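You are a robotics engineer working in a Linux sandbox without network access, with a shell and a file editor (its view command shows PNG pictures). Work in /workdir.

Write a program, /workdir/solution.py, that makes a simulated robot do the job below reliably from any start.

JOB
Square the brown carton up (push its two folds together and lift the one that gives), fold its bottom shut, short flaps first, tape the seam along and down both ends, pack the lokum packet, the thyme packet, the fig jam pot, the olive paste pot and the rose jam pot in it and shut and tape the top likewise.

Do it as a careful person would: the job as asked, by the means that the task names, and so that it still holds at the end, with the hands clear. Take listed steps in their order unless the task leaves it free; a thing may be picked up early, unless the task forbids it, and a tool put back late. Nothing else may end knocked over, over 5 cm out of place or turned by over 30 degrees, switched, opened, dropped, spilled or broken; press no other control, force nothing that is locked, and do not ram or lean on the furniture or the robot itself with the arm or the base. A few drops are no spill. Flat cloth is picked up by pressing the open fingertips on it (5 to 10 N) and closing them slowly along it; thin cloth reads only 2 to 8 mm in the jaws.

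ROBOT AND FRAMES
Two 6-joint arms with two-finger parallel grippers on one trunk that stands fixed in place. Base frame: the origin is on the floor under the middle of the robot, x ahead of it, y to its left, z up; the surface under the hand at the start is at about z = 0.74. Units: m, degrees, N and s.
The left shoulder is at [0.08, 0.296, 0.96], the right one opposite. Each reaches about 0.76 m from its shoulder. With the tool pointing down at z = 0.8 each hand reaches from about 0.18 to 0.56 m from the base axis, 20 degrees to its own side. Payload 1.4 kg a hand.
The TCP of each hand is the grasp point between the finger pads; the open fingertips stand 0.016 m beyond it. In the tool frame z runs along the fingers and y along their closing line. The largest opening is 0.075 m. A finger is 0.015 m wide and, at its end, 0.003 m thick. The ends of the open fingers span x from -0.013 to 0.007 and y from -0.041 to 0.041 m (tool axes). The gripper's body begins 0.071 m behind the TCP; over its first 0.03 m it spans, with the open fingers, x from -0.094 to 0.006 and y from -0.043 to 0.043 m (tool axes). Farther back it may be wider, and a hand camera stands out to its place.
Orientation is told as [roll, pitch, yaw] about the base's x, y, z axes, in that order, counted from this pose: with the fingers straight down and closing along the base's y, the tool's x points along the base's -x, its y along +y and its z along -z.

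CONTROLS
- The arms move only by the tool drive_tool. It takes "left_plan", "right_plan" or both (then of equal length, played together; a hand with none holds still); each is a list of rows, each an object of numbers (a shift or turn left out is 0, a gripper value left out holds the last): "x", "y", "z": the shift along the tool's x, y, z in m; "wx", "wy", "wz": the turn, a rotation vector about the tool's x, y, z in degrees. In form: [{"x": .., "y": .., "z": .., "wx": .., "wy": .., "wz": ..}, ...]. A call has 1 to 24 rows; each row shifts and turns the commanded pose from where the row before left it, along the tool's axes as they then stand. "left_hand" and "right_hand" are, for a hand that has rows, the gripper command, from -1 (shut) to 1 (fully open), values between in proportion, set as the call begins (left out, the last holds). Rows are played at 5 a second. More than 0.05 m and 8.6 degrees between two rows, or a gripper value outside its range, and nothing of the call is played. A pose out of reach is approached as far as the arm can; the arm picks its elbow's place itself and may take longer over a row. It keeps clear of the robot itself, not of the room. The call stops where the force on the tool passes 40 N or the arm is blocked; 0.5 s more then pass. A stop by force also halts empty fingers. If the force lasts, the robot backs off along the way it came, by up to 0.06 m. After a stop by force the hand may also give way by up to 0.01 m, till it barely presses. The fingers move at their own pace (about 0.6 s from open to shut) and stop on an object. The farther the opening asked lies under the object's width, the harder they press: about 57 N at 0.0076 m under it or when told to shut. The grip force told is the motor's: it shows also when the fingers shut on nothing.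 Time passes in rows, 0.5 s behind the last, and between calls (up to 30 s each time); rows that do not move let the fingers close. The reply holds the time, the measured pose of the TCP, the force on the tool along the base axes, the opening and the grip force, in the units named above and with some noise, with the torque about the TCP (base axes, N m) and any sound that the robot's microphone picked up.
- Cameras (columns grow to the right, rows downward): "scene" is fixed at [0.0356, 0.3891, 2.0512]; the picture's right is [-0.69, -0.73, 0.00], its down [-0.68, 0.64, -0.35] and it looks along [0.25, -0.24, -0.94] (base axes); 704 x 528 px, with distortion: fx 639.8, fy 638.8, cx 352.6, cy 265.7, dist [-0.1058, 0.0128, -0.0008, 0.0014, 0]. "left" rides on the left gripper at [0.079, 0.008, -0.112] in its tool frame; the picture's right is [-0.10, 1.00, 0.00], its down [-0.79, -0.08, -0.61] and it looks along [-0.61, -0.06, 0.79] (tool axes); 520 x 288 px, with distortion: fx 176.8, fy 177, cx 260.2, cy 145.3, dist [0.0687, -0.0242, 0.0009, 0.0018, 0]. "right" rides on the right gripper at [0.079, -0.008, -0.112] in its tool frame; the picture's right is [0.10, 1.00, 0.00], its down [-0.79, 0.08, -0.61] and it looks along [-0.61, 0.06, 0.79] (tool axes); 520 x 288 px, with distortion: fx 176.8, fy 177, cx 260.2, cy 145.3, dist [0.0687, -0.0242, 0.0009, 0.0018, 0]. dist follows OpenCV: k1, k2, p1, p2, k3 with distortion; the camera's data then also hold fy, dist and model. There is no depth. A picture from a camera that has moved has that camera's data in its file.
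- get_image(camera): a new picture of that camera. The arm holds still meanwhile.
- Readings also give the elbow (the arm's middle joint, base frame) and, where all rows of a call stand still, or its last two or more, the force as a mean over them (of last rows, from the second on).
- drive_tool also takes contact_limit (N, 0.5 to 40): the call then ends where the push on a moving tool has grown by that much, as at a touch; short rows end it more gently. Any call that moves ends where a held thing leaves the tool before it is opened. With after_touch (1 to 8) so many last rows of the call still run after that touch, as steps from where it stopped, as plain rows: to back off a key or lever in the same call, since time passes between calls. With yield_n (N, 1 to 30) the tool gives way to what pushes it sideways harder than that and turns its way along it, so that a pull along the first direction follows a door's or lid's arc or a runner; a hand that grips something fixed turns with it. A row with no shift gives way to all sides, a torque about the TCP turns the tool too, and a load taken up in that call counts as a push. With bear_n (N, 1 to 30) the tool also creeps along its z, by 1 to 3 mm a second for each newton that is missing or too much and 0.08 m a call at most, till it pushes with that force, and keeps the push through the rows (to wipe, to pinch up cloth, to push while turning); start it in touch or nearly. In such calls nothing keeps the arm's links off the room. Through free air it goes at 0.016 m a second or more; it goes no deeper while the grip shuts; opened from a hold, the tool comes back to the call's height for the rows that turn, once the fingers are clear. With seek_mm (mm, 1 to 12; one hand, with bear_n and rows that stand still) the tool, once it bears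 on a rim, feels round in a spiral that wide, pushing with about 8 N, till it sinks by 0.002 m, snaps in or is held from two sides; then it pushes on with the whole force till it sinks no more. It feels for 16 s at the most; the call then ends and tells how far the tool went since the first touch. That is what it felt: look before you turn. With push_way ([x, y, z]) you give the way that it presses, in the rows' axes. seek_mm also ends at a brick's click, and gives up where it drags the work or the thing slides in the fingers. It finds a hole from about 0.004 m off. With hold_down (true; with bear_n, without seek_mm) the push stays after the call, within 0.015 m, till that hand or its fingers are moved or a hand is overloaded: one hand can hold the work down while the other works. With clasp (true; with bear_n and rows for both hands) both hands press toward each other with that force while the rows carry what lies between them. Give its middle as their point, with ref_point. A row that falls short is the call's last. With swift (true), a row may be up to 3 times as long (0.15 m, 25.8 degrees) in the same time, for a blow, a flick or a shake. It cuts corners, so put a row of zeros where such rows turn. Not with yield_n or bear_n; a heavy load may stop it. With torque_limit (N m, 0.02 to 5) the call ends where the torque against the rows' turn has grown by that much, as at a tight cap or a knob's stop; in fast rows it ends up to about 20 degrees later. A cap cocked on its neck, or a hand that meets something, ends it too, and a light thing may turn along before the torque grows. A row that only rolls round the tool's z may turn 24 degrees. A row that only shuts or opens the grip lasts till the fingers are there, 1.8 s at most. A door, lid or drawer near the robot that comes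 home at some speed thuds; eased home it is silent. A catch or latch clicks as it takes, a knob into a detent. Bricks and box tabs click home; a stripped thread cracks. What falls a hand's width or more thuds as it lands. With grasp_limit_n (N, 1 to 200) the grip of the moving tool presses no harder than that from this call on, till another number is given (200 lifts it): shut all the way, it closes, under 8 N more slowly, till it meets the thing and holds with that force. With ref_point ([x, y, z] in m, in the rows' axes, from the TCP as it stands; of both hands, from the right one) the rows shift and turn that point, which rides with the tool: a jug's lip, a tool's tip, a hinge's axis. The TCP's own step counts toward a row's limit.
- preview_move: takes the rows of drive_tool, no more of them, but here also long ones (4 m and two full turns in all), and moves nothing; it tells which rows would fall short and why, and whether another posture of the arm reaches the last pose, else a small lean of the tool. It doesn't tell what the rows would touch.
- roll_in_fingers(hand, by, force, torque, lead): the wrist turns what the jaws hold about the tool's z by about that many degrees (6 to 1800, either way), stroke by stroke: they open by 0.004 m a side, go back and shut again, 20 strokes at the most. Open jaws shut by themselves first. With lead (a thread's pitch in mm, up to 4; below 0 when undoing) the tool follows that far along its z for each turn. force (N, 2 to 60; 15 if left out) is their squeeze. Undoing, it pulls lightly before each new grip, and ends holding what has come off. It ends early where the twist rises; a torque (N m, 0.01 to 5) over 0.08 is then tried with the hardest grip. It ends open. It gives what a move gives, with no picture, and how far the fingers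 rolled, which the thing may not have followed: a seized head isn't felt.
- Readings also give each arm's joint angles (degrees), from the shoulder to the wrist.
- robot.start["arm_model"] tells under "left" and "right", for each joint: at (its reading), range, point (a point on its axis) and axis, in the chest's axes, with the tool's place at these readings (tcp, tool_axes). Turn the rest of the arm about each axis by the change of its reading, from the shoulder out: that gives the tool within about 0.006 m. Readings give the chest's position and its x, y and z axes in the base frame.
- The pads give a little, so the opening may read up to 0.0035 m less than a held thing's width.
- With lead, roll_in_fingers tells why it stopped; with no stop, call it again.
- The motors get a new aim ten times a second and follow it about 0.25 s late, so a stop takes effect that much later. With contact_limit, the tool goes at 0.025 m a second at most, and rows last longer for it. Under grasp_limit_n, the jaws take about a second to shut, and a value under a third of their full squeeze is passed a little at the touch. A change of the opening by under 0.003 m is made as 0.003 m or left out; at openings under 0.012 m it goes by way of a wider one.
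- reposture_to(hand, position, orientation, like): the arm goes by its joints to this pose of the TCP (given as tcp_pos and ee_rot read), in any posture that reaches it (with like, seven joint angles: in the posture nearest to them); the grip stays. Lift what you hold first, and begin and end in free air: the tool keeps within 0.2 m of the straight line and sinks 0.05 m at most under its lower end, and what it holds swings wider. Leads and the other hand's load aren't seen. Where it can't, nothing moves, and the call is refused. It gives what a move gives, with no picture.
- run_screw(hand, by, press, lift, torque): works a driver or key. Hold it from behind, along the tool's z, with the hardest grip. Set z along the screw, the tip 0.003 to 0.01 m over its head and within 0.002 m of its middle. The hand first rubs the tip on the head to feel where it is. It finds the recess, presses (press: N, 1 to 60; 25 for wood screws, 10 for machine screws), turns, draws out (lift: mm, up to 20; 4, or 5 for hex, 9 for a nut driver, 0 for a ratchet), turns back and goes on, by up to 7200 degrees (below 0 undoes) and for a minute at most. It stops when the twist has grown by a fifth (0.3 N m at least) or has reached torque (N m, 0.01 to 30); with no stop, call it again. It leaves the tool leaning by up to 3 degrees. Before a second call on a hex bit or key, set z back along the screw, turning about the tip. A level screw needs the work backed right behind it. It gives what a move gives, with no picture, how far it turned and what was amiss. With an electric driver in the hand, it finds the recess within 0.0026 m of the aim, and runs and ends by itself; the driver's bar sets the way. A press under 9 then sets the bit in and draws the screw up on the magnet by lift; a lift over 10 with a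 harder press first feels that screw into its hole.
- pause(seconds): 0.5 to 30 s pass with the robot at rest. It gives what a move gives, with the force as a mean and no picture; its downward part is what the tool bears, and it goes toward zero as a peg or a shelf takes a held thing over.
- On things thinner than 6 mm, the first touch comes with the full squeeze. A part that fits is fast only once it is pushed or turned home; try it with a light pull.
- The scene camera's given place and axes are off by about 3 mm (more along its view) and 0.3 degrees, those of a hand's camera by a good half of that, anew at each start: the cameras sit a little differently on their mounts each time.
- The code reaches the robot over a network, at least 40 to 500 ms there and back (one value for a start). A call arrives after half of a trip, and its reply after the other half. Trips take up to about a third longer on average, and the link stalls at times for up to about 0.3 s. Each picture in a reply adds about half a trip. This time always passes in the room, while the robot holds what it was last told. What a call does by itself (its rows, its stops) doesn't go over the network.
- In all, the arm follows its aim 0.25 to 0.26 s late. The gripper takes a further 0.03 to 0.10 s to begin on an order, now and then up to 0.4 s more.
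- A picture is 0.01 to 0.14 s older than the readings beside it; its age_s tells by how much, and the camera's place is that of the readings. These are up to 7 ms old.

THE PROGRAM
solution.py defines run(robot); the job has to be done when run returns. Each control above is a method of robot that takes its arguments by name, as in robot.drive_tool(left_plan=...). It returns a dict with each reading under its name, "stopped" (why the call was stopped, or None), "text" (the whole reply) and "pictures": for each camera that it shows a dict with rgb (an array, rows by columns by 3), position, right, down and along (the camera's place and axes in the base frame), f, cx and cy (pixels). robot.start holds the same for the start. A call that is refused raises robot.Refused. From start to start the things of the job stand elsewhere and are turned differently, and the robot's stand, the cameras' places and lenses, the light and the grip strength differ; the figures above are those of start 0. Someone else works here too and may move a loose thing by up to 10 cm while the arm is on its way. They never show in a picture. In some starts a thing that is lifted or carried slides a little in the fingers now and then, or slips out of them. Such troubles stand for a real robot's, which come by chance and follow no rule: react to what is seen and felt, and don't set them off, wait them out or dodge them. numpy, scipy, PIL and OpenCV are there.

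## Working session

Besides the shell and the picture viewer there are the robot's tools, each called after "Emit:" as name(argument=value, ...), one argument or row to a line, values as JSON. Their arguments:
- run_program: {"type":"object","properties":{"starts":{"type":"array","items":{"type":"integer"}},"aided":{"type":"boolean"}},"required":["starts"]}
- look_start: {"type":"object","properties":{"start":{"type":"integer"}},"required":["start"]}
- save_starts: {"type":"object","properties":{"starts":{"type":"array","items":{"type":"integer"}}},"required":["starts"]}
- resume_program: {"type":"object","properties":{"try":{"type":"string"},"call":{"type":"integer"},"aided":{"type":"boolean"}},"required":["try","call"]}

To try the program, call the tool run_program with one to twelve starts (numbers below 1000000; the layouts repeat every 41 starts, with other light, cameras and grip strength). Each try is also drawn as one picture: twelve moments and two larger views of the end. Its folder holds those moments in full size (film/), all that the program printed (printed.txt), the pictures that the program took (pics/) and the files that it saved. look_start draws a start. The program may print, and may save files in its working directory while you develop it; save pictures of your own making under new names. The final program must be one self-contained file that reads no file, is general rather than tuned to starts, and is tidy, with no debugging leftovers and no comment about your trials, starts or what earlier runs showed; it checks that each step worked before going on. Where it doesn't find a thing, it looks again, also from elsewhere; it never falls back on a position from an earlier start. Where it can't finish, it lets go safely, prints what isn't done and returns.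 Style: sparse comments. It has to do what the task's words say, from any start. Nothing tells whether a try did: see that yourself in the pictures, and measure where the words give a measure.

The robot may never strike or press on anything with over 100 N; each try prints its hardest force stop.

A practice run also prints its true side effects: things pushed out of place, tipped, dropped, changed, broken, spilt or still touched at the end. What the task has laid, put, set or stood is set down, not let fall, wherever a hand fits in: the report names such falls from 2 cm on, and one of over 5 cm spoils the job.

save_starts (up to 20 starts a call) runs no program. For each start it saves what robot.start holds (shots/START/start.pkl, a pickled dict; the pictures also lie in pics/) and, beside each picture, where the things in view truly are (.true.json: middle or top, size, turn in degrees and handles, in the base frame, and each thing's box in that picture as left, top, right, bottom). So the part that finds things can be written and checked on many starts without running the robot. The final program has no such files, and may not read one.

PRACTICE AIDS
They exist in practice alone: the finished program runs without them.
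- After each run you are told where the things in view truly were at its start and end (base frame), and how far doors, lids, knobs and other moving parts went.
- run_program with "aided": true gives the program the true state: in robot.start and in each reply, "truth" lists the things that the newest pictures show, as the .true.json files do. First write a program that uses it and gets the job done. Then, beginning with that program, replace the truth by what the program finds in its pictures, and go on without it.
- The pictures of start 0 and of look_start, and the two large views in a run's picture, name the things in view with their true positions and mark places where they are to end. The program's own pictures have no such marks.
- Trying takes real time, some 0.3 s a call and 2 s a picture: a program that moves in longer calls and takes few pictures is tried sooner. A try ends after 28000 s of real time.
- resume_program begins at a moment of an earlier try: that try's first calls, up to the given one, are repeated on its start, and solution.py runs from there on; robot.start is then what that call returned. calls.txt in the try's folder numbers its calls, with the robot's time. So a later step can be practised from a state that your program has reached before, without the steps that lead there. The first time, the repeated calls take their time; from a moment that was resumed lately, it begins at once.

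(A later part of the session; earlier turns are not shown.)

```bash
cd /workdir; cat core.py
```

```text
import numpy as np
import cv2
from scipy import ndimage as ndi
from scipy.optimize import least_squares
from scipy.spatial.transform import Rotation

X, Y, Z = np.eye(3)
TABLE = 0.74
SIDE = {'left': 1, 'right': -1}


class Trouble(Exception):
    pass


def V(*a):
    return np.array(a, float)


def unit(v):
    return np.asarray(v, float) / np.linalg.norm(v)


def sind(a):
    return np.sin(np.radians(a))


def cosd(a):
    return np.cos(np.radians(a))


def wrap(a, period=360):
    return (a + period / 2) % period - period / 2


def heading(v):
    return np.degrees(np.arctan2(v[1], v[0]))


def turn(v):
    return cv2.Rodrigues(np.radians(np.asarray(v, float)))[0]


def turn_of(R):
    return Rotation.from_matrix(R).as_rotvec(degrees=True)


def rx(a):
    c, s = cosd(a), sind(a)
    return np.array([[1, 0, 0], [0, c, -s], [0, s, c]])


def ry(a):
    c, s = cosd(a), sind(a)
    return np.array([[c, 0, s], [0, 1, 0], [-s, 0, c]])


def rz(a):
    c, s = cosd(a), sind(a)
    return np.array([[c, -s, 0], [s, c, 0], [0, 0, 1]])


def axes(z, x=None, y=None):
    z = unit(z)
    if y is None:
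        y = np.cross(z, x)
    y = unit(y - z * np.dot(y, z))
    return np.column_stack([np.cross(y, z), y, z])


class Pose:
    def __init__(self, p=(0, 0, 0), R=np.eye(3)):
        self.p, self.R = np.array(p, float), np.array(R, float)

    def __matmul__(self, other):
        if isinstance(other, Pose):
            return Pose(self.p + self.R @ other.p, self.R @ other.R)
        return np.asarray(other, float) @ self.R.T + self.p

    def __add__(self, shift):
        return Pose(self.p + shift, self.R)

    def inv(self):
        return Pose(-self.R.T @ self.p, self.R.T)

    def toward(self, other, t):
        return Pose(self.p + t * (other.p - self.p), self.R @ turn(t * turn_of(self.R.T @ other.R)))

    def gap(self, other):
        return np.linalg.norm(self.p - other.p), np.linalg.norm(turn_of(self.R.T @ other.R))


# ---------------------------------------------------------------- arms

DOWN = np.diag([-1.0, 1.0, -1.0])
TIP = V(-0.003, 0, 0.016)
WRIST_TO_TCP = V(0.044, 0, 0.1664)
UPPER, FORE = 0.264, V(0.245, 0, 0.06)
LOW, HIGH = V(-148, -88, 2, -88, 2, -118), V(173, 118, 175, 88, 178, 118)
STIFFNESS = V(80, 80, 80, 10, 10, 10)
FRICTION = V(0.25, 0.6, 0.45, 0.42, 0.5, 0.42)


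def tip_at(p, R, tip=TIP):
    return Pose(p - R @ tip, R)


def chain(hand, q):
    """The tool's pose, and each joint's point and axis."""
    s = SIDE[hand]
    A = rz(-s * q[0])
    base = V(0.06, 0.3 * s, 0.96)
    shoulder = base + 0.02 * A[:, 0]
    elbow = shoulder + A @ ry(q[1]) @ V(0, 0, UPPER)
    knuckle = elbow + A @ ry(q[1] + q[2] - 90) @ FORE
    B = A @ ry(q[1] + q[2] + q[3] - 180)
    wrist = knuckle - 0.074 * B[:, 2]
    R = B @ rx(s * (q[4] - 90)) @ rz(s * q[5]) @ DOWN
    points = np.array([base, shoulder, elbow, knuckle, wrist, wrist])
    spins = np.array([-s * Z, A[:, 1], A[:, 1], A[:, 1], s * B[:, 0], -s * R[:, 2]])
    return Pose(wrist + R @ WRIST_TO_TCP, R), points, spins


def forward(hand, q):
    return chain(hand, q)[0]


def solve(hand, pose):
    """The joint angles for a pose, and the degrees left to the nearest limit."""
    s = SIDE[hand]
    w = pose.p - pose.R @ WRIST_TO_TCP - V(0.06, 0.3 * s, 0.96)
    swing = heading(w)
    M = rz(-swing) @ pose.R @ DOWN
    pitch = np.degrees(np.arctan2(M[0, 2], M[2, 2]))
    lean = -np.degrees(np.arcsin(np.clip(M[1, 2], -1, 1)))
    roll = np.degrees(np.arctan2(M[1, 0], M[1, 1]))
    r = np.hypot(w[0], w[1]) - 0.02 + 0.074 * sind(pitch)
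    h = w[2] + 0.074 * cosd(pitch)
    d, fore = np.hypot(r, h), np.linalg.norm(FORE)

    def corner(a, b, c):
        return np.degrees(np.arccos(np.clip((a * a + b * b - c * c) / (2 * a * b), -1, 1)))

    elbow = 180 - corner(UPPER, fore, d) + heading(FORE[[0, 2]])
    shoulder = np.degrees(np.arctan2(r, h)) - corner(UPPER, d, fore)
    q = V(-s * swing, shoulder, elbow, wrap(pitch + 180 - shoulder - elbow), 90 + s * lean, s * roll)
    return q, min((q - LOW).min(), (HIGH - q).min(), (0.509 - d) * 500)


def torques(hand, q, force, at=TIP):
    pose, points, spins = chain(hand, q)
    return np.cross(spins, pose @ at - points) @ force


class Aim:
    """A true pose of the tool, with the force that its point `at` is to exert."""

    def __init__(self, pose, force=(0, 0, 0), at=TIP):
        self.pose, self.force, self.at = pose, np.array(force, float), at


class Arm:
    def __init__(self, hand):
        self.hand = hand
        self.offset = np.zeros(6)
        self.drag = np.zeros(6)
        self.trim = np.zeros(6)
        self.load = None

    def read(self, reply):
        said = Pose(reply[self.hand + '_tcp_pos'],
                    Rotation.from_euler('xyz', reply[self.hand + '_ee_rot'], degrees=True).as_matrix() @ DOWN)
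        self.said = said
        self.q = np.delete(np.array(reply[self.hand + '_joint angles'], float), 2)
        self.width = reply[self.hand + '_gripper_width']
        self.felt = np.array(reply[self.hand + '_ft_force'])

    @property
    def pose(self):
        return forward(self.hand, self.q + self.offset)

    @property
    def tip(self):
        return self.pose @ TIP

    def restart(self):
        self.sent = self.said
        self.aim = Aim(self.pose)
        self.wanted = self.q.copy()
        self.drag = np.zeros(6)
        self.trim = np.zeros(6)

    def bend(self, q, aim):
        torque = torques(self.hand, q, aim.force, aim.at)
        if self.load:
            torque = torque + torques(self.hand, q, self.load[0] * Z, self.load[1])
        return np.degrees(torque / STIFFNESS)

    def command(self, aim, wanted, drag):
        """The motors' pose for an aim: offsets, friction and give are allowed for."""
        true, _ = solve(self.hand, aim.pose)
        q = true - self.offset
        drag = np.clip(drag + 2 * (q - wanted), -FRICTION, FRICTION)
        motors = np.clip(q + drag + self.trim + self.bend(true, aim), LOW + 0.5, HIGH - 0.5)
        motors[2] = max(motors[2], 31)
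        return forward(self.hand, motors), q, drag

    def room(self, pose):
        q, room = solve(self.hand, pose)
        q = q - self.offset
        return min(room + 3, (q - LOW).min(), (HIGH - q).min(), (q[2] - 31) / 2)


def row(a, b):
    step = a.inv() @ b
    return dict(zip(('x', 'y', 'z', 'wx', 'wy', 'wz'), map(float, np.r_[step.p, turn_of(step.R)])))


class Rig:
    def __init__(self, robot):
        self.robot = robot
        self.arms = {hand: Arm(hand) for hand in SIDE}
        self.left, self.right = self.arms['left'], self.arms['right']
        self.take(robot.start)
        for arm in self.arms.values():
            arm.restart()

    def take(self, reply):
        self.reply = reply
        for arm in self.arms.values():
            arm.read(reply)

    def between(self, hand, a, b, t, joints):
        if joints:
            qa, qb = solve(hand, a.pose)[0], solve(hand, b.pose)[0]
            pose = forward(hand, qa + t * (qb - qa))
        else:
            pose = a.pose.toward(b.pose, t)
        return Aim(pose, a.force + t * (b.force - a.force), b.at if b.force.any() else a.at)

    def move(self, left=None, right=None, speed=0.15, spin=35, joints=False, wait=0, grip=None, **options):
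        """Takes the hands through their aims, both in step. False if the robot stopped short."""
        ways = {hand: [a if isinstance(a, Aim) else Aim(a) for a in (way if isinstance(way, list) else [way])]
                for hand, way in (('left', left), ('right', right)) if way is not None}
        state = {hand: (self.arms[hand].aim, self.arms[hand].sent, self.arms[hand].wanted, self.arms[hand].drag)
                 for hand in ways}
        steps = []
        for k in range(len(next(iter(ways.values())))):
            count = 1
            for hand, way in ways.items():
                shift, angle = state[hand][0].pose.gap(way[k].pose)
                push = np.linalg.norm(state[hand][0].force - way[k].force)
                count = max(count, int(np.ceil(max(5 * shift / speed, 5 * angle / spin, push / 3) - 1e-6)))
            for _ in range(12):
                now, part = state, []
                for i in range(1, count + 1):
                    new = {}
                    for hand, way in ways.items():
                        aim = self.between(hand, state[hand][0], way[k], i / count, joints)
                        new[hand] = (aim,) + self.arms[hand].command(aim, *now[hand][2:])
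                    part.append(({hand: row(now[hand][1], new[hand][1]) for hand in ways}, new))
                    worst = max(max(now[hand][1].gap(new[hand][1]) / V(0.048, 8.4)) for hand in ways)
                    now = new
                    if worst > 1:
                        break
                else:
                    break
                count = int(count * 1.3) + 1
            else:
                raise Trouble('the arm has no way there')
            steps += part
            state = now
        steps += [({hand: {'x': 0.0} for hand in ways}, state)] * wait
        size = int(np.ceil(len(steps) / np.ceil(len(steps) / 24)))
        for first in range(0, len(steps), size):
            part = steps[first:first + size]
            call = {hand + '_plan': [rows[hand] for rows, _ in part] for hand in ways}
            call.update({hand + '_hand': float(value) for hand, value in (grip or {}).items()})
            self.take(self.robot.drive_tool(**call, **options))
            if self.reply['stopped']:
                for hand in ways:
                    self.arms[hand].restart()
                return False
            for hand in ways:
                arm = self.arms[hand]
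                arm.aim, arm.sent, arm.wanted, arm.drag = part[-1][1][hand]
        return True

    def jaws(self, hand, width, force=None):
        options = {} if force is None else {'grasp_limit_n': force}
        self.move(**{hand: self.arms[hand].aim}, wait=3 if force is None else 6,
                  grip={hand: np.clip(width / 0.0375 - 1, -1, 1)}, **options)
        return self.arms[hand].width

    def settle(self, *hands):
        """In free air: takes out what is left of the joints' error."""
        for hand in hands:
            arm = self.arms[hand]
            error = arm.wanted - arm.q
            far = np.abs(error) > 0.15
            same = np.sign(error) == np.sign(arm.drag)
            arm.trim = np.clip(arm.trim + np.where(far & same, error, 0.5 * error * far), -1.5, 1.5)
            arm.drag = np.where(far, np.sign(error) * FRICTION, arm.drag)
        self.move(**{hand: self.arms[hand].aim for hand in hands}, wait=1)
```

```bash
cd /workdir; cat job.py; cat lab.py; cat solution.py
```

```text
from lab import *
def tumble(g,W,z0,z1,target,half=(.122,.0735)):
    """W: frame on the table under the centre. Turns the top away from the robot."""
    def hand(h,B,out,f):
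        s=SIDE[h]; R=ry(18)@axes(V(sind(38),-s*cosd(38),0),y=Z); at=V(-.010 if s>0 else .005,0,.016)
        return Aim(B@tip_at(V(0,s*(.1035+out),0),R,at),-s*f*B.R[:,1],at)
    B0=W+z0*Z; B1=Pose(target.p+z1*Z,target.R@ry(90))
    def mid(t):
        B=B0.toward(B1,t); B.p[2]=TABLE+half[0]*sind(90*t)+half[1]*cosd(90*t)+.02; return B
    way=[mid(t) for t in np.linspace(0,1,7)]+[B1+.005*Z]
    print('rooms',[rooms(g,h,[hand(h,B,0,0) for B in [B0]+way]) for h in SIDE])
    both=lambda f:{h:f(h) for h in SIDE}
    g.move(**both(lambda h:hand(h,B0+.08*Z,.06,0)),joints=True,grip=dict(left=1,right=1))
    g.move(**both(lambda h:hand(h,B0,.02,0)))
    g.move(**both(lambda h:[hand(h,B0,0,0),hand(h,B0,0,4)]),speed=.04,wait=1); show(g); state(g,'t0')
    g.move(**both(lambda h:[hand(h,B,0,4) for B in way]),speed=.08,spin=25); show(g); state(g,'t1')
    g.move(**both(lambda h:[hand(h,B1,0,4),hand(h,B1,0,0),hand(h,B1,.03,0)]),speed=.04)
    return state(g,'t2')
def ground(c):
    a=c.pose.R[:,0]; a=a*np.sign(a[1])
    return Pose(V(*c.pose.p[:2],TABLE),rz(heading(a)-90))
def short_aim(W,h,rim,a,f,r=.052,out=0):
    s=SIDE[h]; lean=50-25*a/135
    n=V(0,s*cosd(a),sind(a)); d=V(0,-s*sind(a),cosd(a))
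    R=axes(V(0,-s*sind(lean),-cosd(lean)),x=V(0,s,0))
    return Aim(W@tip_at(V(0,s*.1018,rim-.004)+r*d+(.004+out)*n,R),-f*(W.R@n))
def stand(g,W,L,target):
    """Stands the lying carton up by the long flap on top. W: under the walls' centre."""
    Rg=axes(V(cosd(22),sind(22),0),y=-Z); e=V(-.122,0,.1453); p0=35
    def at(p,pitch,gap=0,out=0,F=W):
        R=ry(pitch)@Rg; return F@tip_at(p-out*ry(pitch)[:,0],R,V(0,gap/2,-.012))
    pre=at(e+V(-.06,0,-.012),p0,.05); top=e+V(0,0,L*sind(p0)+.145*(cosd(p0)-1)-.005)
    travel(g,'right',pre,.05)
    g.move(right=[at(e-.012*Z,p0,.05),at(e+.02*Z+.012*X,p0,.05)],speed=.07); state(g,'s0',['scene','right'])
    g.move(right=at(e+.045*Z+.025*X,p0),speed=.07,grip=dict(right=-1),wait=1); show(g,'',['right']); state(g,'s0b',['scene','right'])
    g.move(right=at(top,p0),speed=.12,wait=1); show(g,'',['right']); state(g,'s1',['scene','right'])
    a=at(top,p0); b=at(V(.072,0,L),90,F=target)
    way=[a.toward(b,t)+(.012+.03*sind(180*t))*Z for t in (.25,.5,.75,1)]
    g.move(right=way,wait=1); show(g,'',['right']); state(g,'s2')
    g.move(right=b+(-.004*Z),speed=.04,wait=1); g.jaws('right',.05); g.move(right=b+.05*Z+V(0,-.02,0))
    c=g.mem['carton']; c.pose=Pose(target.p+(L-.122)*Z,target.R@ry(90)@W.R.T@c.pose.R)
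    return state(g,'s3')
def short_aim(W,h,rim,a,f,r=.052,out=0,x=0):
    s=SIDE[h]; lean=50-25*a/135
    n=V(0,s*cosd(a),sind(a)); d=V(0,-s*sind(a),cosd(a))
    R=axes(V(0,-s*sind(lean),-cosd(lean)),x=V(0,s,0))
    return Aim(W@tip_at(V(x,s*.1018,rim-.004)+r*d+(.004+out)*n,R),-f*(W.R@n))
def apart(g,L,R,wl=0,wr=0):
    P=lambda a:a.pose if isinstance(a,Aim) else a
    a=arm_balls('left',solve('left',P(L))[0],hand_balls(wl)); b=arm_balls('right',solve('right',P(R))[0],hand_balls(wr))
    return round(1000*(np.linalg.norm(a[:,None,:3]-b[:,:3],axis=2)-a[:,None,3]-b[:,3]).min())
def pinch(W,h,x,y,z,lean=35,out=0):
    s=SIDE[h]; R=axes(V(0,-s*sind(lean),-cosd(lean)),x=V(0,s,0))
    return W@tip_at(V(x,s*y,z+out),R)
def hold(g,h,c,wall,end,y=.05):
    W=ground(c); P=c.plates()[wall,end][0]; e=W.inv()@(P@V(0,ENDS[end]*(FLAP/2-.015),0))
    at=lambda out:pinch(W+W.R@V(0,e[1],0),h,e[0],y,e[2]-.012,out=out)
    g.jaws(h,.04); travel(g,h,at(.045)); g.move(**{h:at(0)},speed=.08); w=g.jaws(h,0)
    g.move(**{h:Aim(at(0),(0,0,-2))}); return w
def letgo(g,h):
    a=g.arms[h]; g.move(**{h:a.aim.pose}); g.jaws(h,.04); g.move(**{h:a.aim.pose+V(0,.02*SIDE[h],.045)})
def stand(g,c,target,az=10,p0=45):
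    """target: frame on the table under the middle of the held (back) wall."""
    W=ground(c); P=c.plates()['back','bottom'][0]; edge=P@V(0,-FLAP/2,0); L=.244
    W=Pose(V(*edge[:2],TABLE),W.R); hgt=edge[2]-TABLE; e=V(0,0,hgt)
    Rg=axes(V(cosd(az),sind(az),0),y=-Z)
    def at(p,pitch,gap=0,F=W):
        R=ry(pitch)@Rg; return F@tip_at(p+.024*ry(pitch)[:,0],R,V(-.003,gap/2,.016))
    gap=.05; under=V(-.004,0,-.002)
    way=[at(e+under+V(-.045,0,0),p0,gap),at(e+under,p0,gap),at(e+V(.012,0,.025),p0,gap)]
    top=e+V(0,0,L*sind(p0)+hgt*(cosd(p0)-1)-.005)
    a=at(top,p0); b=at(V(0,0,L),86,F=target)
    arc=[a.toward(b,t)+(.008+.03*sind(180*t))*Z for t in (.25,.5,.75,1)]
    print('rooms',[rooms(g,'right',[w]) for w in way+[a]+arc])
    g.jaws('right',gap); travel(g,'right',way[0]); g.settle('right')
    g.move(right=way[1],speed=.05); show(g,'',['right']); state(g,'s0',['scene','right'])
    g.move(right=way[2],speed=.07)
    g.move(right=at(e+V(.025,0,.05),p0),speed=.07,grip=dict(right=-1),wait=1); show(g,'',['right']); state(g,'s0b',['scene','right'])
    g.move(right=a,speed=.12,wait=1)
    g.move(right=arc,wait=1); show(g,'',['right']); state(g,'s2')
    g.move(right=Aim(b,(0,0,-1.5)),speed=.04,wait=1)
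    if getattr(g.robot.r,'dry',0) is True:
        c.pose=Pose(V(0,0,0),target.R@ry(90)@W.R.T@c.pose.R); c.pose.p=target.p+.122*Z-c.plates()['back'][0].p
    return state(g,'s3')
def door_aim(B,th,a,f,d=.05,r=.052,out=0):
    """B: frame on the table under the inner back-left corner."""
    t=V(-sind(th),cosd(th),0); w=V(cosd(th),sind(th),0); lean=50-25*a/135
    n=w*cosd(a)+Z*sind(a); up=Z*cosd(a)-w*sind(a)
    R=axes(V(0,-sind(lean),-cosd(lean)),x=Y)
    return Aim(B@tip_at(d*t+.0018*w+.169*Z+r*up+(.005+out)*n,R),-f*(B.R@n))
def slide(g,h,c,wall,end,y=.05,lean=45):
    W=ground(c); P=c.plates()[wall,end][0]; e=W.inv()@(P@V(0,ENDS[end]*(FLAP/2-.015),0))
    P=pinch(W+W.R@V(0,e[1],0),h,e[0],y,e[2]-.010,lean=lean); P=tip_at(P@TIP,ry(-3)@P.R)
    print('slide room',rooms(g,h,[P]))
    g.move(**{h:g.arms[h].aim.pose}); g.jaws(h,.022); g.move(**{h:P},speed=.08); w=g.jaws(h,0)
    g.move(**{h:Aim(P,(0,0,-1.5))}); return w
def stand(g,c,target,az=3,p0=25,end='bottom',wall='back',L=.244,last=84):
    """target: frame on the table under the middle of the held wall."""
    W=ground(c); P=c.plates()[wall,end][0]; edge=P@V(0,ENDS[end]*FLAP/2,0)
    W=Pose(V(*edge[:2],TABLE),W.R); hgt=edge[2]-TABLE
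    Rg=axes(V(cosd(az),sind(az),0),y=-Z)
    def at(p,pitch,gap=0,F=W,lie=None):
        R=ry(pitch)@Rg; return F@tip_at(p+.026*ry(pitch if lie is None else lie)[:,0],R,V(-.003,gap/2,.016))
    e=lambda phi:V(L,0,0)+ry(phi)@V(-L,0,hgt)
    way=[at(e(0)+V(-.05,0,-.008),p0,.05),at(e(0)+V(0,0,-.008),p0,.05)]
    b=at(V(0,0,L),last,F=target); a=at(e(p0-5),p0)
    arc=[a.toward(b,t)+(.008+.03*sind(180*t)+.012*(t<.9))*Z for t in (.25,.5,.75,1)]
    print('rooms',[rooms(g,'right',[w]) for w in way+[a]+arc])
    g.jaws('right',.05); travel(g,'right',way[0]); g.settle('right')
    g.move(right=way[1],speed=.06)
    g.move(right=[at(e(3),p0,.022),at(e(12),p0,.022)],speed=.07,grip=dict(right=.022/.0375-1)); state(g,'s0',['scene','right'])
    g.move(right=a,speed=.07,grip=dict(right=-1),wait=1); show(g,'',['right']); state(g,'s1',['scene','right'])
    g.move(right=arc,wait=1); show(g,'',['right']); state(g,'s2')
    g.move(right=Aim(b,(0,0,-1.5)),speed=.04,wait=1)
    if getattr(g.robot.r,'dry',0) is True:
        c.pose=Pose(V(0,0,0),target.R@ry(90)@W.R.T@c.pose.R); c.pose.p=target.p+(L-.122)*Z-c.plates()[wall][0].p
    return state(g,'s3')
def flap_grip(c,h,wall,end,y=.05,lean=45,splay=None,out=0,depth=.025):
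    """Pinch pose on a long flap of the standing carton."""
    W=ground(c); P=c.plates()[wall][0]; s=SIDE[h]; side=np.sign((W.inv()@P.p)[0]-0)
    a=c.flaps[wall,end] if splay is None else -splay
    H=Pose(P.p+V(0,0,HIGH_WALL/2),W.R@ry(-side*a))
    R=axes(V(0,-s*sind(lean),-cosd(lean)),x=V(0,s,0))
    return H@tip_at(V(0,s*(y+out*.5),FLAP-depth+out),R)
def take_flap(g,h,c,wall,end,**k):
    at=lambda out:flap_grip(c,h,wall,end,out=out,**k)
    print('grip rooms',rooms(g,h,[at(.045)]),rooms(g,h,[at(0)]))
    g.jaws(h,.04); travel(g,h,at(.045)); g.move(**{h:at(0)},speed=.08); w=g.jaws(h,0)
    g.move(**{h:Aim(at(0),(0,0,-1.5))}); return w
def leave(g,h):
    a=g.arms[h]; P=a.aim.pose; g.move(**{h:P}); g.jaws(h,.035); g.move(**{h:P@Pose((0,0,-.02))+V(0,.01*SIDE[h],.028)},speed=.1)
def box(c,wall):
    """Frame on the table under the squared carton's middle, from the held wall."""
    P=c.plates()[wall][0]; W=ground(c); side=np.sign((W.inv()@P.p)[0])
    return Pose(V(*P.p[:2],TABLE)-side*.0718*W.R[:,0],W.R)
def push_aim(W,h,rim,a,f,x=0,r=.058,out=0):
    return short_aim(W,h,rim,a,f,r=r,out=out+.001,x=x)
def push_aim(W,h,rim,a,f,x=0,r=.058,out=0,lean=42,spin=0):
    s=SIDE[h]; lean=lean-12*a/135
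    n=V(0,s*cosd(a),sind(a)); d=V(0,-s*sind(a),cosd(a))
    R=turn(-s*spin*n)@axes(V(0,-s*sind(lean),-cosd(lean)),x=V(0,s,0))
    return Aim(W@tip_at(V(x,s*.1018,rim-.004)+r*d+(.005+out)*n,R),-f*(W.R@n))
PUSH=dict(right=dict(lean=32,spin=8),left=dict(lean=45,spin=3))
def fold_short(g,h,c,rim,end):
    W=box(c,'front'); A=lambda a,f,**k:push_aim(W,h,rim,a,f,x=-np.interp(a,(30,75),(.012,.004)),**PUSH[h],**k)
    out=.025+.1*cosd(c.angle)/sind(c.angle)
    print('short rooms',rooms(g,h,[A(0,0,out=out)]+[A(a,0) for a in range(0,136,15)]))
    travel(g,h,A(0,0,out=out),.075)
    g.move(**{h:[A(0,0,out=out-.02),A(0,2)]+[A(a,4.5) for a in range(15,91,15)]+[A(110,4),A(125,4)]},speed=.06,wait=3)
    g.move(**{h:[A(a,0) for a in (110,90,70)]+[A(45,0,out=.02),A(45,0,out=.02).pose+V(0,.03*SIDE[h],.04)]},speed=.1)
    return state(g,'fs'+h,['scene',h])
def long_aim(W,h,rim,a,f,r=.058,out=0,y=.008,lean=55):
    s=SIDE[h]; n=V(-s*cosd(a),0,sind(a)); d=V(s*sind(a),0,cosd(a))
    R=ry(-10)@axes(V(0,-s*sind(lean),-cosd(lean)),x=V(0,s,0))
    return Aim(W@tip_at(V(-s*.0718,s*y,rim)+r*d+(.007+out)*n,R),-f*(W.R@n))
def crease_aim(W,h,rim,a,f,r=.052,out=0):
    s=SIDE[h]; n=V(0,s*cosd(a),sind(a)); d=V(0,-s*sind(a),cosd(a)); lean=np.interp(a,(90,135),(42,30))
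    R=ry(-8)@axes(V(0,-s*sind(lean),-cosd(lean)),x=V(0,s,0))
    return Aim(W@tip_at(V(0,s*.1018,rim-.004)+r*d+(.005+out)*n,R),-f*(W.R@n))
both=lambda f:{h:f(h) for h in SIDE}
ROLLER=V(.142,-.057,0)
def gun_grip(beta=25,x=-.05):
    return tip_at(V(x,-.023,-.018),axes(V(sind(beta),0,-cosd(beta)),x=-X))
def gun_at(W,y,z,psi):
    """Gun pose with the roller's axis at (0,y,z) of W; it travels along W's y."""
    R=np.column_stack([-V(0,sind(psi),cosd(psi)),-V(0,cosd(psi),-sind(psi)),-X])
    return W@Pose(V(0,y,z)-R@ROLLER,R)
GUNBALLS=np.array([[x,-.023,0,.019] for x in np.linspace(-.14,-.02,6)]+[[.037+.03*cosd(a),.003+.03*sind(a),0,.034] for a in range(0,360,60)]+[[.13,-.047,z,.022] for z in (-.012,.012)]+[[.1,-.04,0,.03]])
def held_gun(grip):
    return np.column_stack([grip.inv()@GUNBALLS[:,:3],GUNBALLS[:,3]])
def gun_grip(beta,flip,x=-.05):
    return tip_at(V(x,-.023,-.018),axes(V(sind(beta),0,-cosd(beta)),x=flip*X))
def leaning(az,lean):
    """Tool pointing toward az, lean from the vertical, camera underneath."""
    return rz(az)@ry(-lean)@DOWN
def long_aim(W,h,rim,a,f,r=.056,out=0):
    s=SIDE[h]; n=V(s*cosd(a),0,sind(a)); d=V(-s*sind(a),0,cosd(a))
    R=leaning(-110,50) if s>0 else leaning(10,45)
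    return Aim(W@tip_at(V(s*.0718,s*np.interp(a,(40,80),(0,.02)),rim)+r*d+(.007+out)*n,R),-f*(W.R@n))
def frame_of(c,h=45):
    a=c.pose.R[:,0]; return Pose(V(*c.pose.p[:2],TABLE),rz(h+wrap(heading(a)-90-h,180)))
def hold_aim(W,rim,a,f,y=.05,az=-90,lean=25):
    z=rim+.0035+.031*cosd(a)/sind(a)
    return Aim(W@tip_at(V(0,y,z),leaning(az,lean)),(0,0,-f))
def hinge(W,wall,rim):
    """y along the crease, z up, x inward."""
    az,half,drop={'front':(0,.07,0),'back':(180,.07,0),'right':(90,.1,.004),'left':(-90,.1,.004)}[wall]
    return W@Pose(R=rz(az))@Pose((-half,0,rim-drop))
class Push:
    def __init__(s,H,R,r=.06,way=1,along=lambda a:0,off=.008): s.H,s.R,s.r,s.way,s.along,s.off=H,R,r,way,along,off
    def aim(s,a,f=0,out=0):
        F=s.H@Pose(R=ry(a)); R=s.R(a) if callable(s.R) else s.R
        return Aim(tip_at(F@V(-s.way*(s.off+out),s.along(a),s.r),R),s.way*f*F.R[:,0])
    def angle(s,arm):
        p=s.H.inv()@arm.tip
        return np.degrees(np.arctan2(p[0],p[2])+s.way*np.arcsin(min(1,s.off/np.hypot(p[0],p[2]))))
def sweep(g,pushes,a0,a1,f0,fmax,step=12):
    way=np.sign(a1-a0); f={h:f0 for h in pushes}; got=a0
    for k in range(int(abs(a1-a0)/step*2)+4):
        a=got+way*min(step,way*(a1-got))
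        g.move(**{h:p.aim(a,f[h]*min(1,(k+1)/3)) for h,p in pushes.items()},speed=.07)
        now={h:p.angle(g.arms[h]) for h,p in pushes.items()}
        for h in f: f[h]=np.clip(f[h]+.2*way*(a-now[h]),0,fmax) if k>1 else f[h]
        got=np.mean(list(now.values())); print(f'   {a:.0f}:',*[f'{now[h]:.0f}/{f[h]:.1f}' for h in f],end='')
        if way*(a1-got)<4: break
    print(); return f
def lack(arm):
    """The force that the hand still lacks to be at its aim."""
    pose,points,spins=chain(arm.hand,arm.q+arm.offset); at=arm.aim.at
    J=np.cross(spins,pose@at-points)
    return np.linalg.solve(J.T@(J/STIFFNESS[:,None])+3e-4*np.eye(3),arm.aim.pose@at-pose@at)
def sweep(g,pushes,angles,force,fmax,gain=.8):
    extra={h:np.zeros(3) for h in pushes}
    for a in angles:
        aims={}
        for h,p in pushes.items():
            aim=aims[h]=p.aim(a,force(a)); aim.force=aim.force+p.H.R@ry(a)@extra[h]
            aim.force*=min(1,fmax/(np.linalg.norm(aim.force)+1e-9))
        g.move(**aims,speed=.07)
        for h,p in pushes.items():
            arm=g.arms[h]; F=p.H.R@ry(a); f=F.T@(arm.aim.force+gain*lack(arm)); extra[h]=f-V(p.way*force(a),0,0)
            print(f' {a}{h[0]} e{(F.T@(arm.tip-arm.aim.pose@TIP)*1000).round(0)} f{f.round(0)}',end='')
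        print()
def roll_aim(W,F,y,z,psi,fy=0,fz=0):
    return Aim(gun_at(W,y,z,psi)@F,W.R@V(0,fy,fz),F.inv()@ROLLER)
def gun_state(g,W,F,tag,cams=('scene',)):
    a=g.right; m=W.inv()@(a.pose@F.inv()); e=W.inv()@(a.aim.pose@F.inv()@ROLLER)
    s=f"{tag} #{g.robot.n} roller{(m@ROLLER*1000).round(0)} aim{(e*1000).round(0)} F{(W.R.T@a.felt).round(0)} L{(W.R.T@g.left.felt).round(0)}"
    if getattr(g.robot.r,'dry',0) is True: return
    T=snap(g,tag,cams,True); t=T.get('red_tape_gun'); d=None
    if t: d=W.inv()@t['centre']-m.p; s+=f" off{(d*1000).round(0)} dh{((W.inv()@t['handles'][0]-m@V(-.094,-.0166,0))*1000).round(0)}"
    try: c=truecarton(g,T); s+=f" box{(W.inv()@c.pose.p*1000).round(0)} h{heading(W.R.T@frame_of(c).R[:,0]):.0f} f{c.flaps['front','bottom']:.0f} b{c.flaps['back','bottom']:.0f}"
    except Exception as x: s+=' nobox'
    print(s,[(k,v) for k,v in T.items() if 'tape' in k and k!='red_tape_gun'] or '')
    return d
def track(g,h,aims,extra=None,gain=.8,fmax=9,speed=.04,note=None):
    """Follows the aims; across each aim's force, the error is taken out by more force."""
    arm=g.arms[h]; extra=np.zeros(3) if extra is None else extra
    for aim in aims:
        n=unit(aim.force) if aim.force.any() else np.zeros(3); P=np.eye(3)-np.outer(n,n); extra=P@extra
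        g.move(**{h:Aim(aim.pose,aim.force+extra,aim.at)},speed=speed,spin=25)
        pose,points,spins=chain(h,arm.q+arm.offset); J=np.cross(spins,pose@aim.at-points)
        C=P@(J.T@(J/STIFFNESS[:,None])+3e-4*np.eye(3))@P+np.outer(n,n)
        extra=extra+gain*np.linalg.solve(C,P@(aim.pose@aim.at-pose@aim.at)); extra*=min(1,fmax/(np.linalg.norm(extra)+1e-9))
        if note: note(extra)
    return extra
def tape(g,W,top,F,hold2=True):
    arm=g.right; A=lambda *p:roll_aim(W,F,*p); at=lambda:W.inv()@(arm.pose@F.inv()@ROLLER)
    note=lambda e=np.zeros(3):print('  #',g.robot.n,(at()*1000).round(0),(W.inv()@(arm.aim.pose@F.inv()@ROLLER)*1000).round(0),(W.R.T@e).round(1))
    z=top+.038; travel(g,'right',A(-.085,z+.01,-5),gun=False); g.move(right=A(-.085,z,-5),speed=.05); lag=at()[2]-z
    while z>top-.02 and at()[2]-z<lag+.0045:
        z-=.006; g.move(right=A(-.085,z,-5),speed=.05); lag=min(lag,at()[2]-z); note()
    level=at()[2]; print('level',level)
    g.move(right=[A(-.085,level+.012,-5),A(-.14,level+.012,-5),A(-.14,level-.07,-8)],speed=.08)
    g.move(right=[A(-.118,level-.07,-8),A(-.118,level-.07,-8,5)],speed=.04,wait=1); note(); wall=at()[1]
    e=track(g,'right',[A(wall,level-d,-6,5) for d in (.06,.042,.03,.025)],note=note); wall=at()[1]
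    g.move(right=[A(wall,level-.025,-6),A(wall-.004,level-.02,-5),A(wall-.002,level+.004,-5),A(wall+.021,level+.004,-5)],speed=.04); note()
    e=track(g,'right',[A(wall+.021,level,-5,0,-.01),A(wall+.021,level,-5,0,-5.5),A(wall+.04,level,5,0,-6),A(wall+.06,level+.002,15,0,-6)],note=note)
    H=lambda f,up=0,out=0:Aim(W@tip_at(V(.053+out,-.02,top+up),leaning(-120,40)),(0,0,-f))
    P=g.left.aim.pose; g.move(left=[P,P+W.R@V(0,.01,.03)]); g.move(left=[P+W.R@V(.1,.05,.06),H(0,.04,.06).pose],grip=dict(left=-1))
    for y,psi in ((-.02,28),(.02,42),(.055,55),(.08,62)):
        e=track(g,'right',[A(y,at()[2],psi,0,-6)],e,note=note,speed=.05)
    g.move(left=[H(0,.015),H(0),H(16)],speed=.06)
    level=at()[2]
    for y in np.arange(.092,.14,.008):
        e=track(g,'right',[A(y,level,65,0,-4.8)],e,note=note)
        if at()[2]<level-.012: break
    y=max(at()[1],.112)
    e=track(g,'right',[A(y+.003,level-.024,65)],e*0,note=note)
    e=track(g,'right',[A(y,level-d,65,-5) for d in (.024,.045,.07)],e,note=note)
    e=track(g,'right',[A(at()[1],level-.07,psi,-4) for psi in (48,33)],e,note=note)
    y=at()[1]; g.move(right=[A(y,level-.07,33),A(y+.025,level-.06,40),A(y+.03,level+.02,45)],speed=.08)
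    g.move(left=[H(0),H(0,.04,.03)])

def track(g,h,aims,bias=None,gain=.6,speed=.04,note=None):
    """Follows the aims; across each aim's force, the error is taken out."""
    arm=g.arms[h]; bias=np.zeros(3) if bias is None else bias
    for aim in aims:
        g.move(**{h:Aim(aim.pose+bias,aim.force,aim.at)},speed=speed,spin=25)
        n=unit(aim.force) if aim.force.any() else np.zeros(3); e=aim.pose@aim.at-arm.pose@aim.at
        bias=np.clip(bias+gain*(e-n*(n@e)),-.015,.015)
        if note: note(bias*1000)
    return bias
def far(g,W,top,F,e=None):
    arm=g.right; A=lambda *p:roll_aim(W,F,*p); at=lambda:W.inv()@(arm.pose@F.inv()@ROLLER)
    note=lambda e=np.zeros(3):print('  #',g.robot.n,(at()*1000).round(0),(W.inv()@(arm.aim.pose@F.inv()@ROLLER)*1000).round(0),(W.R.T@e).round(1),(W.R.T@arm.felt).round(0),(W.R.T@turn_of(arm.pose.R@arm.aim.pose.R.T)).round(1))
    H=lambda f,up=0,out=0:Aim(W@tip_at(V(out,-.025,top+up),leaning(-145,45)),(0,0,-f))
    level=at()[2]; g.move(left=[H(0,.03,.02),H(0,.008)]); g.move(left=[H(0),H(20)],speed=.05); show(g,'',['left'])
    for y in np.arange(.084,.14,.008):
        e=track(g,'right',[A(y,level,68,0,-4.8)],e,note=note)
        if at()[2]<level-.012: break
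    y=max(at()[1],.112)
    e=track(g,'right',[A(y+.003,level-.026,70)],e,note=note)
    e=track(g,'right',[A(y-.003,level-.026,70,-5.5)],e,note=note); y=at()[1]
    e=track(g,'right',[A(y,level-d,70,-6) for d in (.035,.05,.07)],e,note=note); gun_state(g,W,F,'w')
    e=track(g,'right',[A(at()[1],level-.07,psi,-4) for psi in (48,33)],e,note=note)
    y=at()[1]; g.move(right=[A(y,level-.07,33),A(y+.025,level-.06,40),A(y+.03,level+.02,45)],speed=.08)
    g.move(left=[H(0),H(0,.04,.03)])
def roll_over(g,A,B,high,low,along=.1035,half=.0735,span=78,width=.045):
    """A, B: frames on the table before and after; the top goes toward +x; the hands clasp along y."""
    def body(t,phi,lift):
        F=A.toward(B,t); return Pose(F.p+(high*cosd(phi)+along*sind(phi)+lift)*Z,F.R@ry(phi))
    def hand(h,C,way,out=0,f=0):
        s=SIDE[h]; d,tau,flip=way; D=ry(d)@X; R=axes(-s*Y*cosd(tau)+D*sind(tau),y=flip*np.cross(Y,D))
        at=V(.005 if R[1,0]*s<0 else -.01,0,.016)
        return Aim(C@tip_at(V(0,s*(half+out),0),R,at),-s*f*C.R[:,1],at)
    path=[body(0,0,0),body(0,0,.025)]+[body(min(1,p/50),p,.025) for p in (20,40,60,span)]+[body(1,span,0),Pose(B.p+(along-.003)*Z,B.R@ry(span+3))]
    HB=hand_balls(width); ways={}
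    for h in SIDE:
        sp=Space(TRUNK+[TOP]+FIXED34)
        def score(way):
            m=99
            for C in path:
                P=hand(h,C,way).pose; m=min(m,g.arms[h].room(P),1000*sp.clearance(arm_balls(h,solve(h,P)[0],HB)).min()-5)
            return m
        ways[h]=max(((d,tau,flip) for d in range(-15,61,15) for tau in (22,35) for flip in (1,-1)),key=score); print(h,ways[h],round(score(ways[h])))
    for h in SIDE: g.jaws(h,width); travel(g,h,hand(h,path[0],ways[h],.025),gun=False)
    g.move(**both(lambda h:[hand(h,path[0],ways[h],.002),hand(h,path[0],ways[h],0,8)]),speed=.04,wait=1); show(g); state(g,'t0')
    g.move(**both(lambda h:[hand(h,C,ways[h],0,8) for C in path[1:-2]]),speed=.1,spin=30); show(g); state(g,'t1')
    g.move(**both(lambda h:[hand(h,path[-2],ways[h],0,8),hand(h,path[-1],ways[h],0,3),hand(h,path[-1],ways[h],0,0),hand(h,path[-1],ways[h],.025)]),speed=.05)
    c=g.mem['carton']
    if getattr(g.robot.r,'dry',0) is True: c.pose=Pose(B.p+along*Z,B.R@ry(90))@path[0].inv()@c.pose
    return state(g,'t2')
import pickle, os
from core import *
np.set_printoptions(precision=4,suppress=True,linewidth=200)
OFF={34:dict(left=V(-.8,2.3,-2.4,4.1,.5,-1.7),right=V(.2,2.2,-3,3.2,1.2,-1.9))}
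def tr(rep):
    return {t['name'].replace('brown carton','c').replace(' flap','').replace(' ','_'):t for t in rep.get('truth',[])}
import copy, atexit, glob
class Counted:
    def __init__(s,r): s.r=r; s.n=0; s.start=r.start; s.Refused=r.Refused; s.states={}; s.g=None
    def keep(s):
        if s.g is not None:
            d={k:v for k,v in s.g.__dict__.items() if k not in ('robot','reply')}
            s.states[s.n]=pickle.dumps(d)
    def dump(s):
        s.keep(); pickle.dump(s.states,open('state.pkl','wb'))
    def __getattr__(s,k):
        f=getattr(s.r,k)
        def g(**a):
            s.keep()
            out=f(**a); s.n+=1
            if out.get('stopped'): print('  STOP#',s.n,out['stopped'][:110])
            ex=[l for l in out.get('text','').split('\n') if l and not l.startswith(('time','left_','right_','chest','left joints','right joints','truth','stopped','picture','scene','left:','right:'))]
            if ex and k!='get_image': print('  TXT#',s.n,' | '.join(ex)[:200])
            return out
        return g
def lab(robot,st=34,resume=None,cls=Rig):
    c=Counted(robot)
    if resume:
        d=sorted(glob.glob(f'/workdir/runs/{resume[0]}*'))[-1]
        c.states={k:v for k,v in pickle.load(open(d+'/state.pkl','rb')).items() if k<=resume[1]}; c.n=resume[1]
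        g=cls.__new__(cls); g.__dict__.update(pickle.loads(c.states[c.n])); g.robot=c; g.reply=robot.start
    else:
        g=cls(c); g.mem={}
        if st:
            for h in SIDE: g.arms[h].offset=OFF[st][h]; g.arms[h].restart()
    c.g=g; atexit.register(c.dump); LAB.append(c)
    return g
LAB=[]
def done():
    for c in LAB: c.dump()
def show(g,tag='',hands=SIDE):
    for h in hands:
        a=g.arms[h]
        print(f"{tag} #{g.robot.n} {h[0]} tip{(a.tip*1000).round(0)} err{((a.tip-a.aim.pose@TIP)*1000).round(1)} rot{turn_of(a.pose.R@a.aim.pose.R.T).round(1)} F{a.felt} w{a.width}")
def snap(g,tag,cams=('scene',),quiet=False):
    T={}
    for c in cams:
        r=g.robot.get_image(camera=c)
        r['q']={h:g.arms[h].q for h in SIDE}; r['offset']={h:g.arms[h].offset for h in SIDE}; r['width']={h:g.arms[h].width for h in SIDE}
        cv2.imwrite(f'pics/s{tag}_{c}.png',r['pictures'][c]['rgb'][...,::-1])
        pickle.dump(r,open(f'pics/s{tag}_{c}.pkl','wb')); T.update(tr(r))
    ab=lambda k:''.join(w[0] for w in k.split('_')[1:])
    if not quiet: print(tag,f'#{g.robot.n}',' '.join(f"{ab(k)}={T[k]['now']:.0f}" for k in sorted(T) if 'now' in T[k]), *[f"{k[-3:]}{T[k].get('centre',T[k].get('top'))} y{T[k]['yaw']:.0f} t{T[k].get('tilt')}" for k in ('c','red_tape_gun') if k in T])
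    return T
def chisel(p,R,w=.075):
    return tip_at(p,R,V(-.001,(w/2+.002)*np.sign(-R[2,1]),.016))
def low(a,w=None):
    w=a.width if w is None else w
    return a.pose@V(-.001,(w/2+.002)*np.sign(-a.pose.R[2,1]),.016)
def frame(T):
    R=rz(T['c']['yaw']); return Pose(V(*T['c']['centre'][:2],TABLE)-.1*R[:,0],R)
def mount(g,h):
    p=pickle.load(open('/workdir/shots/34/start.pkl','rb')); c=p['pictures'][h]
    said=Pose(p[h+'_tcp_pos'],Rotation.from_euler('xyz',p[h+'_ee_rot'],degrees=True).as_matrix()@DOWN)
    return said.inv()@Pose(c['position'],np.column_stack([c['right'],c['down'],c['along']]))
def look(g,h,target,frm,dist,floor=.765):
    M=mount(g,h); best=None; al=-unit(frm)
    for r in range(0,360,10):
        R0=axes(al,x=np.cross(al,V(.3,.5,.1)))@rz(r)
        P=Pose(V(*target)-dist*al,R0)@M.inv()
        lowest=min((P@V(x,y,z))[2] for x,y,z in [(0,0,.016),(-.094,.045,-.07),(-.094,-.045,-.07),(.1,0,-.11),(-.08,0,-.2)])
        s=min(g.arms[h].room(P),30)+min(0,lowest-floor)*3000-.05*abs(solve(h,P)[0][5])
        if best is None or s>best[0]: best=(s,P)
    return best
def truepic(r,h):
    c=dict(r['pictures'][h])
    if h=='scene': return c
    said=forward(h,r['q'][h]); cam=Pose(c['position'],np.column_stack([c['right'],c['down'],c['along']]))
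    t=forward(h,r['q'][h]+r['offset'][h])@said.inv()@cam
    c.update(position=t.p,right=t.R[:,0],down=t.R[:,1],along=t.R[:,2]); return c
from plan import *
def truecarton(g,T):
    c=g.mem.get('carton') or Carton(Pose(T['c']['centre'],rz(T['c']['yaw'])))
    pts={}
    for k,t in T.items():
        w=k.split('_')
        if k=='c': pts['front']=t['centre']
        elif w[0]=='c' and len(w)==3:
            if w[2]=='wall': pts[w[1]]=t['centre']; c.angle=180-t['now'] if w[1]=='back' else t['now']
            else: pts[w[1],w[2]]=t['centre']; c.flaps[w[1],w[2]]=t['now']
    P=Carton(Pose(),c.angle,c.flaps).plates()
    A=np.array([P[k][0].p for k in pts]); B=np.array(list(pts.values()))
    R=Rotation.align_vectors(B-B.mean(0),A-A.mean(0))[0].as_matrix()
    c.pose=Pose(B.mean(0)-R@A.mean(0),R); c.res=np.abs(c.pose@A-B).max(); g.mem['carton']=c
    return c
def state(g,tag,cams=('scene',)):
    if getattr(g.robot.r,'dry',0) is True:
        for c in cams: g.robot.get_image(camera=c)
        return g.mem['carton']
    T=snap(g,tag,cams,True); c=truecarton(g,T)
    seen=lambda w,e: '' if f'c_{w}_{e}' in T else '?'
    print(tag,f'#{g.robot.n}',(c.pose.p*1000).round(0),'long',c.pose.R[:,0].round(2),'top',c.pose.R[:,1].round(2),f'th{c.angle:.0f}',*[e[0].upper()+':'+' '.join(f"{w[0]}{c.flaps[w,e]:.0f}{seen(w,e)}" for w in WALLS) for e in ENDS],f'res{c.res*1000:.0f}' if c.res>.003 else '')
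    return c
def rooms(g,h,way):
    return round(min(g.arms[h].room(a.pose if isinstance(a,Aim) else a) for a in way))
FIXED34=[(Pose((.75,-.14,TABLE+.07),rz(-8)),V(.115,.215,.07)),(Pose((.79,-.145,TABLE+.135),rz(-8)),V(.08,.215,.135)),(Pose((.598,.34,TABLE+.025),rz(-77)),V(.135,.075,.025))]
GUN34=(Pose((.514,-.446,.769),rz(7)),V(.154,.065,.029))
def space(g,h,carton=True,gun=True):
    o=g.arms['left' if h=='right' else 'right']
    boxes=TRUNK+[TOP]+FIXED34+([GUN34] if gun else [])+(list(g.mem['carton'].plates().values()) if carton else [])
    return Space(boxes,arm_balls(o.hand,solve(o.hand,o.aim.pose)[0],np.vstack([hand_balls(o.width)]+g.mem.get('held_'+o.hand,[]))))
def travel(g,h,goal,width=None,**k):
    a=g.arms[h]; goal=goal.pose if isinstance(goal,Aim) else goal
    balls=np.vstack([hand_balls(max(a.width,width or 0))]+g.mem.get('held_'+h,[]))
    for _ in range(3):
        way=find_way(a,solve(h,a.aim.pose)[0],solve(h,goal)[0],space(g,h,**k),balls)
        if g.move(**{h:[forward(h,q) for q in way]},joints=True,speed=.2,spin=40): break
    if width is not None and abs(width-a.width)>.003: g.jaws(h,width)
import sys
sys.path.insert(0,'/workdir')
from job import *
def run(robot):
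    g=lab(robot,resume=('047',274)); c=g.mem['carton']; W=frame_of(c)
    A={h:g.arms[h].aim for h in SIDE}; C=Pose(W.p+.122*Z,W.R@rz(-90))
    def at(h,z,phi,f):
        M=(C+z*Z)@Pose(R=ry(phi))@C.inv(); return Aim(M@A[h].pose,A[h].force*f/8,A[h].at)
    for z,phi,f in ((.02,0,8),(.04,0,8),(.005,0,14),(.04,0,14),(.05,15,14),(.06,30,14),(.06,50,14)):
        g.move(**both(lambda h:at(h,z,phi,f)),speed=.06,spin=20,wait=1); show(g); state(g,f't{phi}_{f}_{int(z*1000)}')
    done()
```

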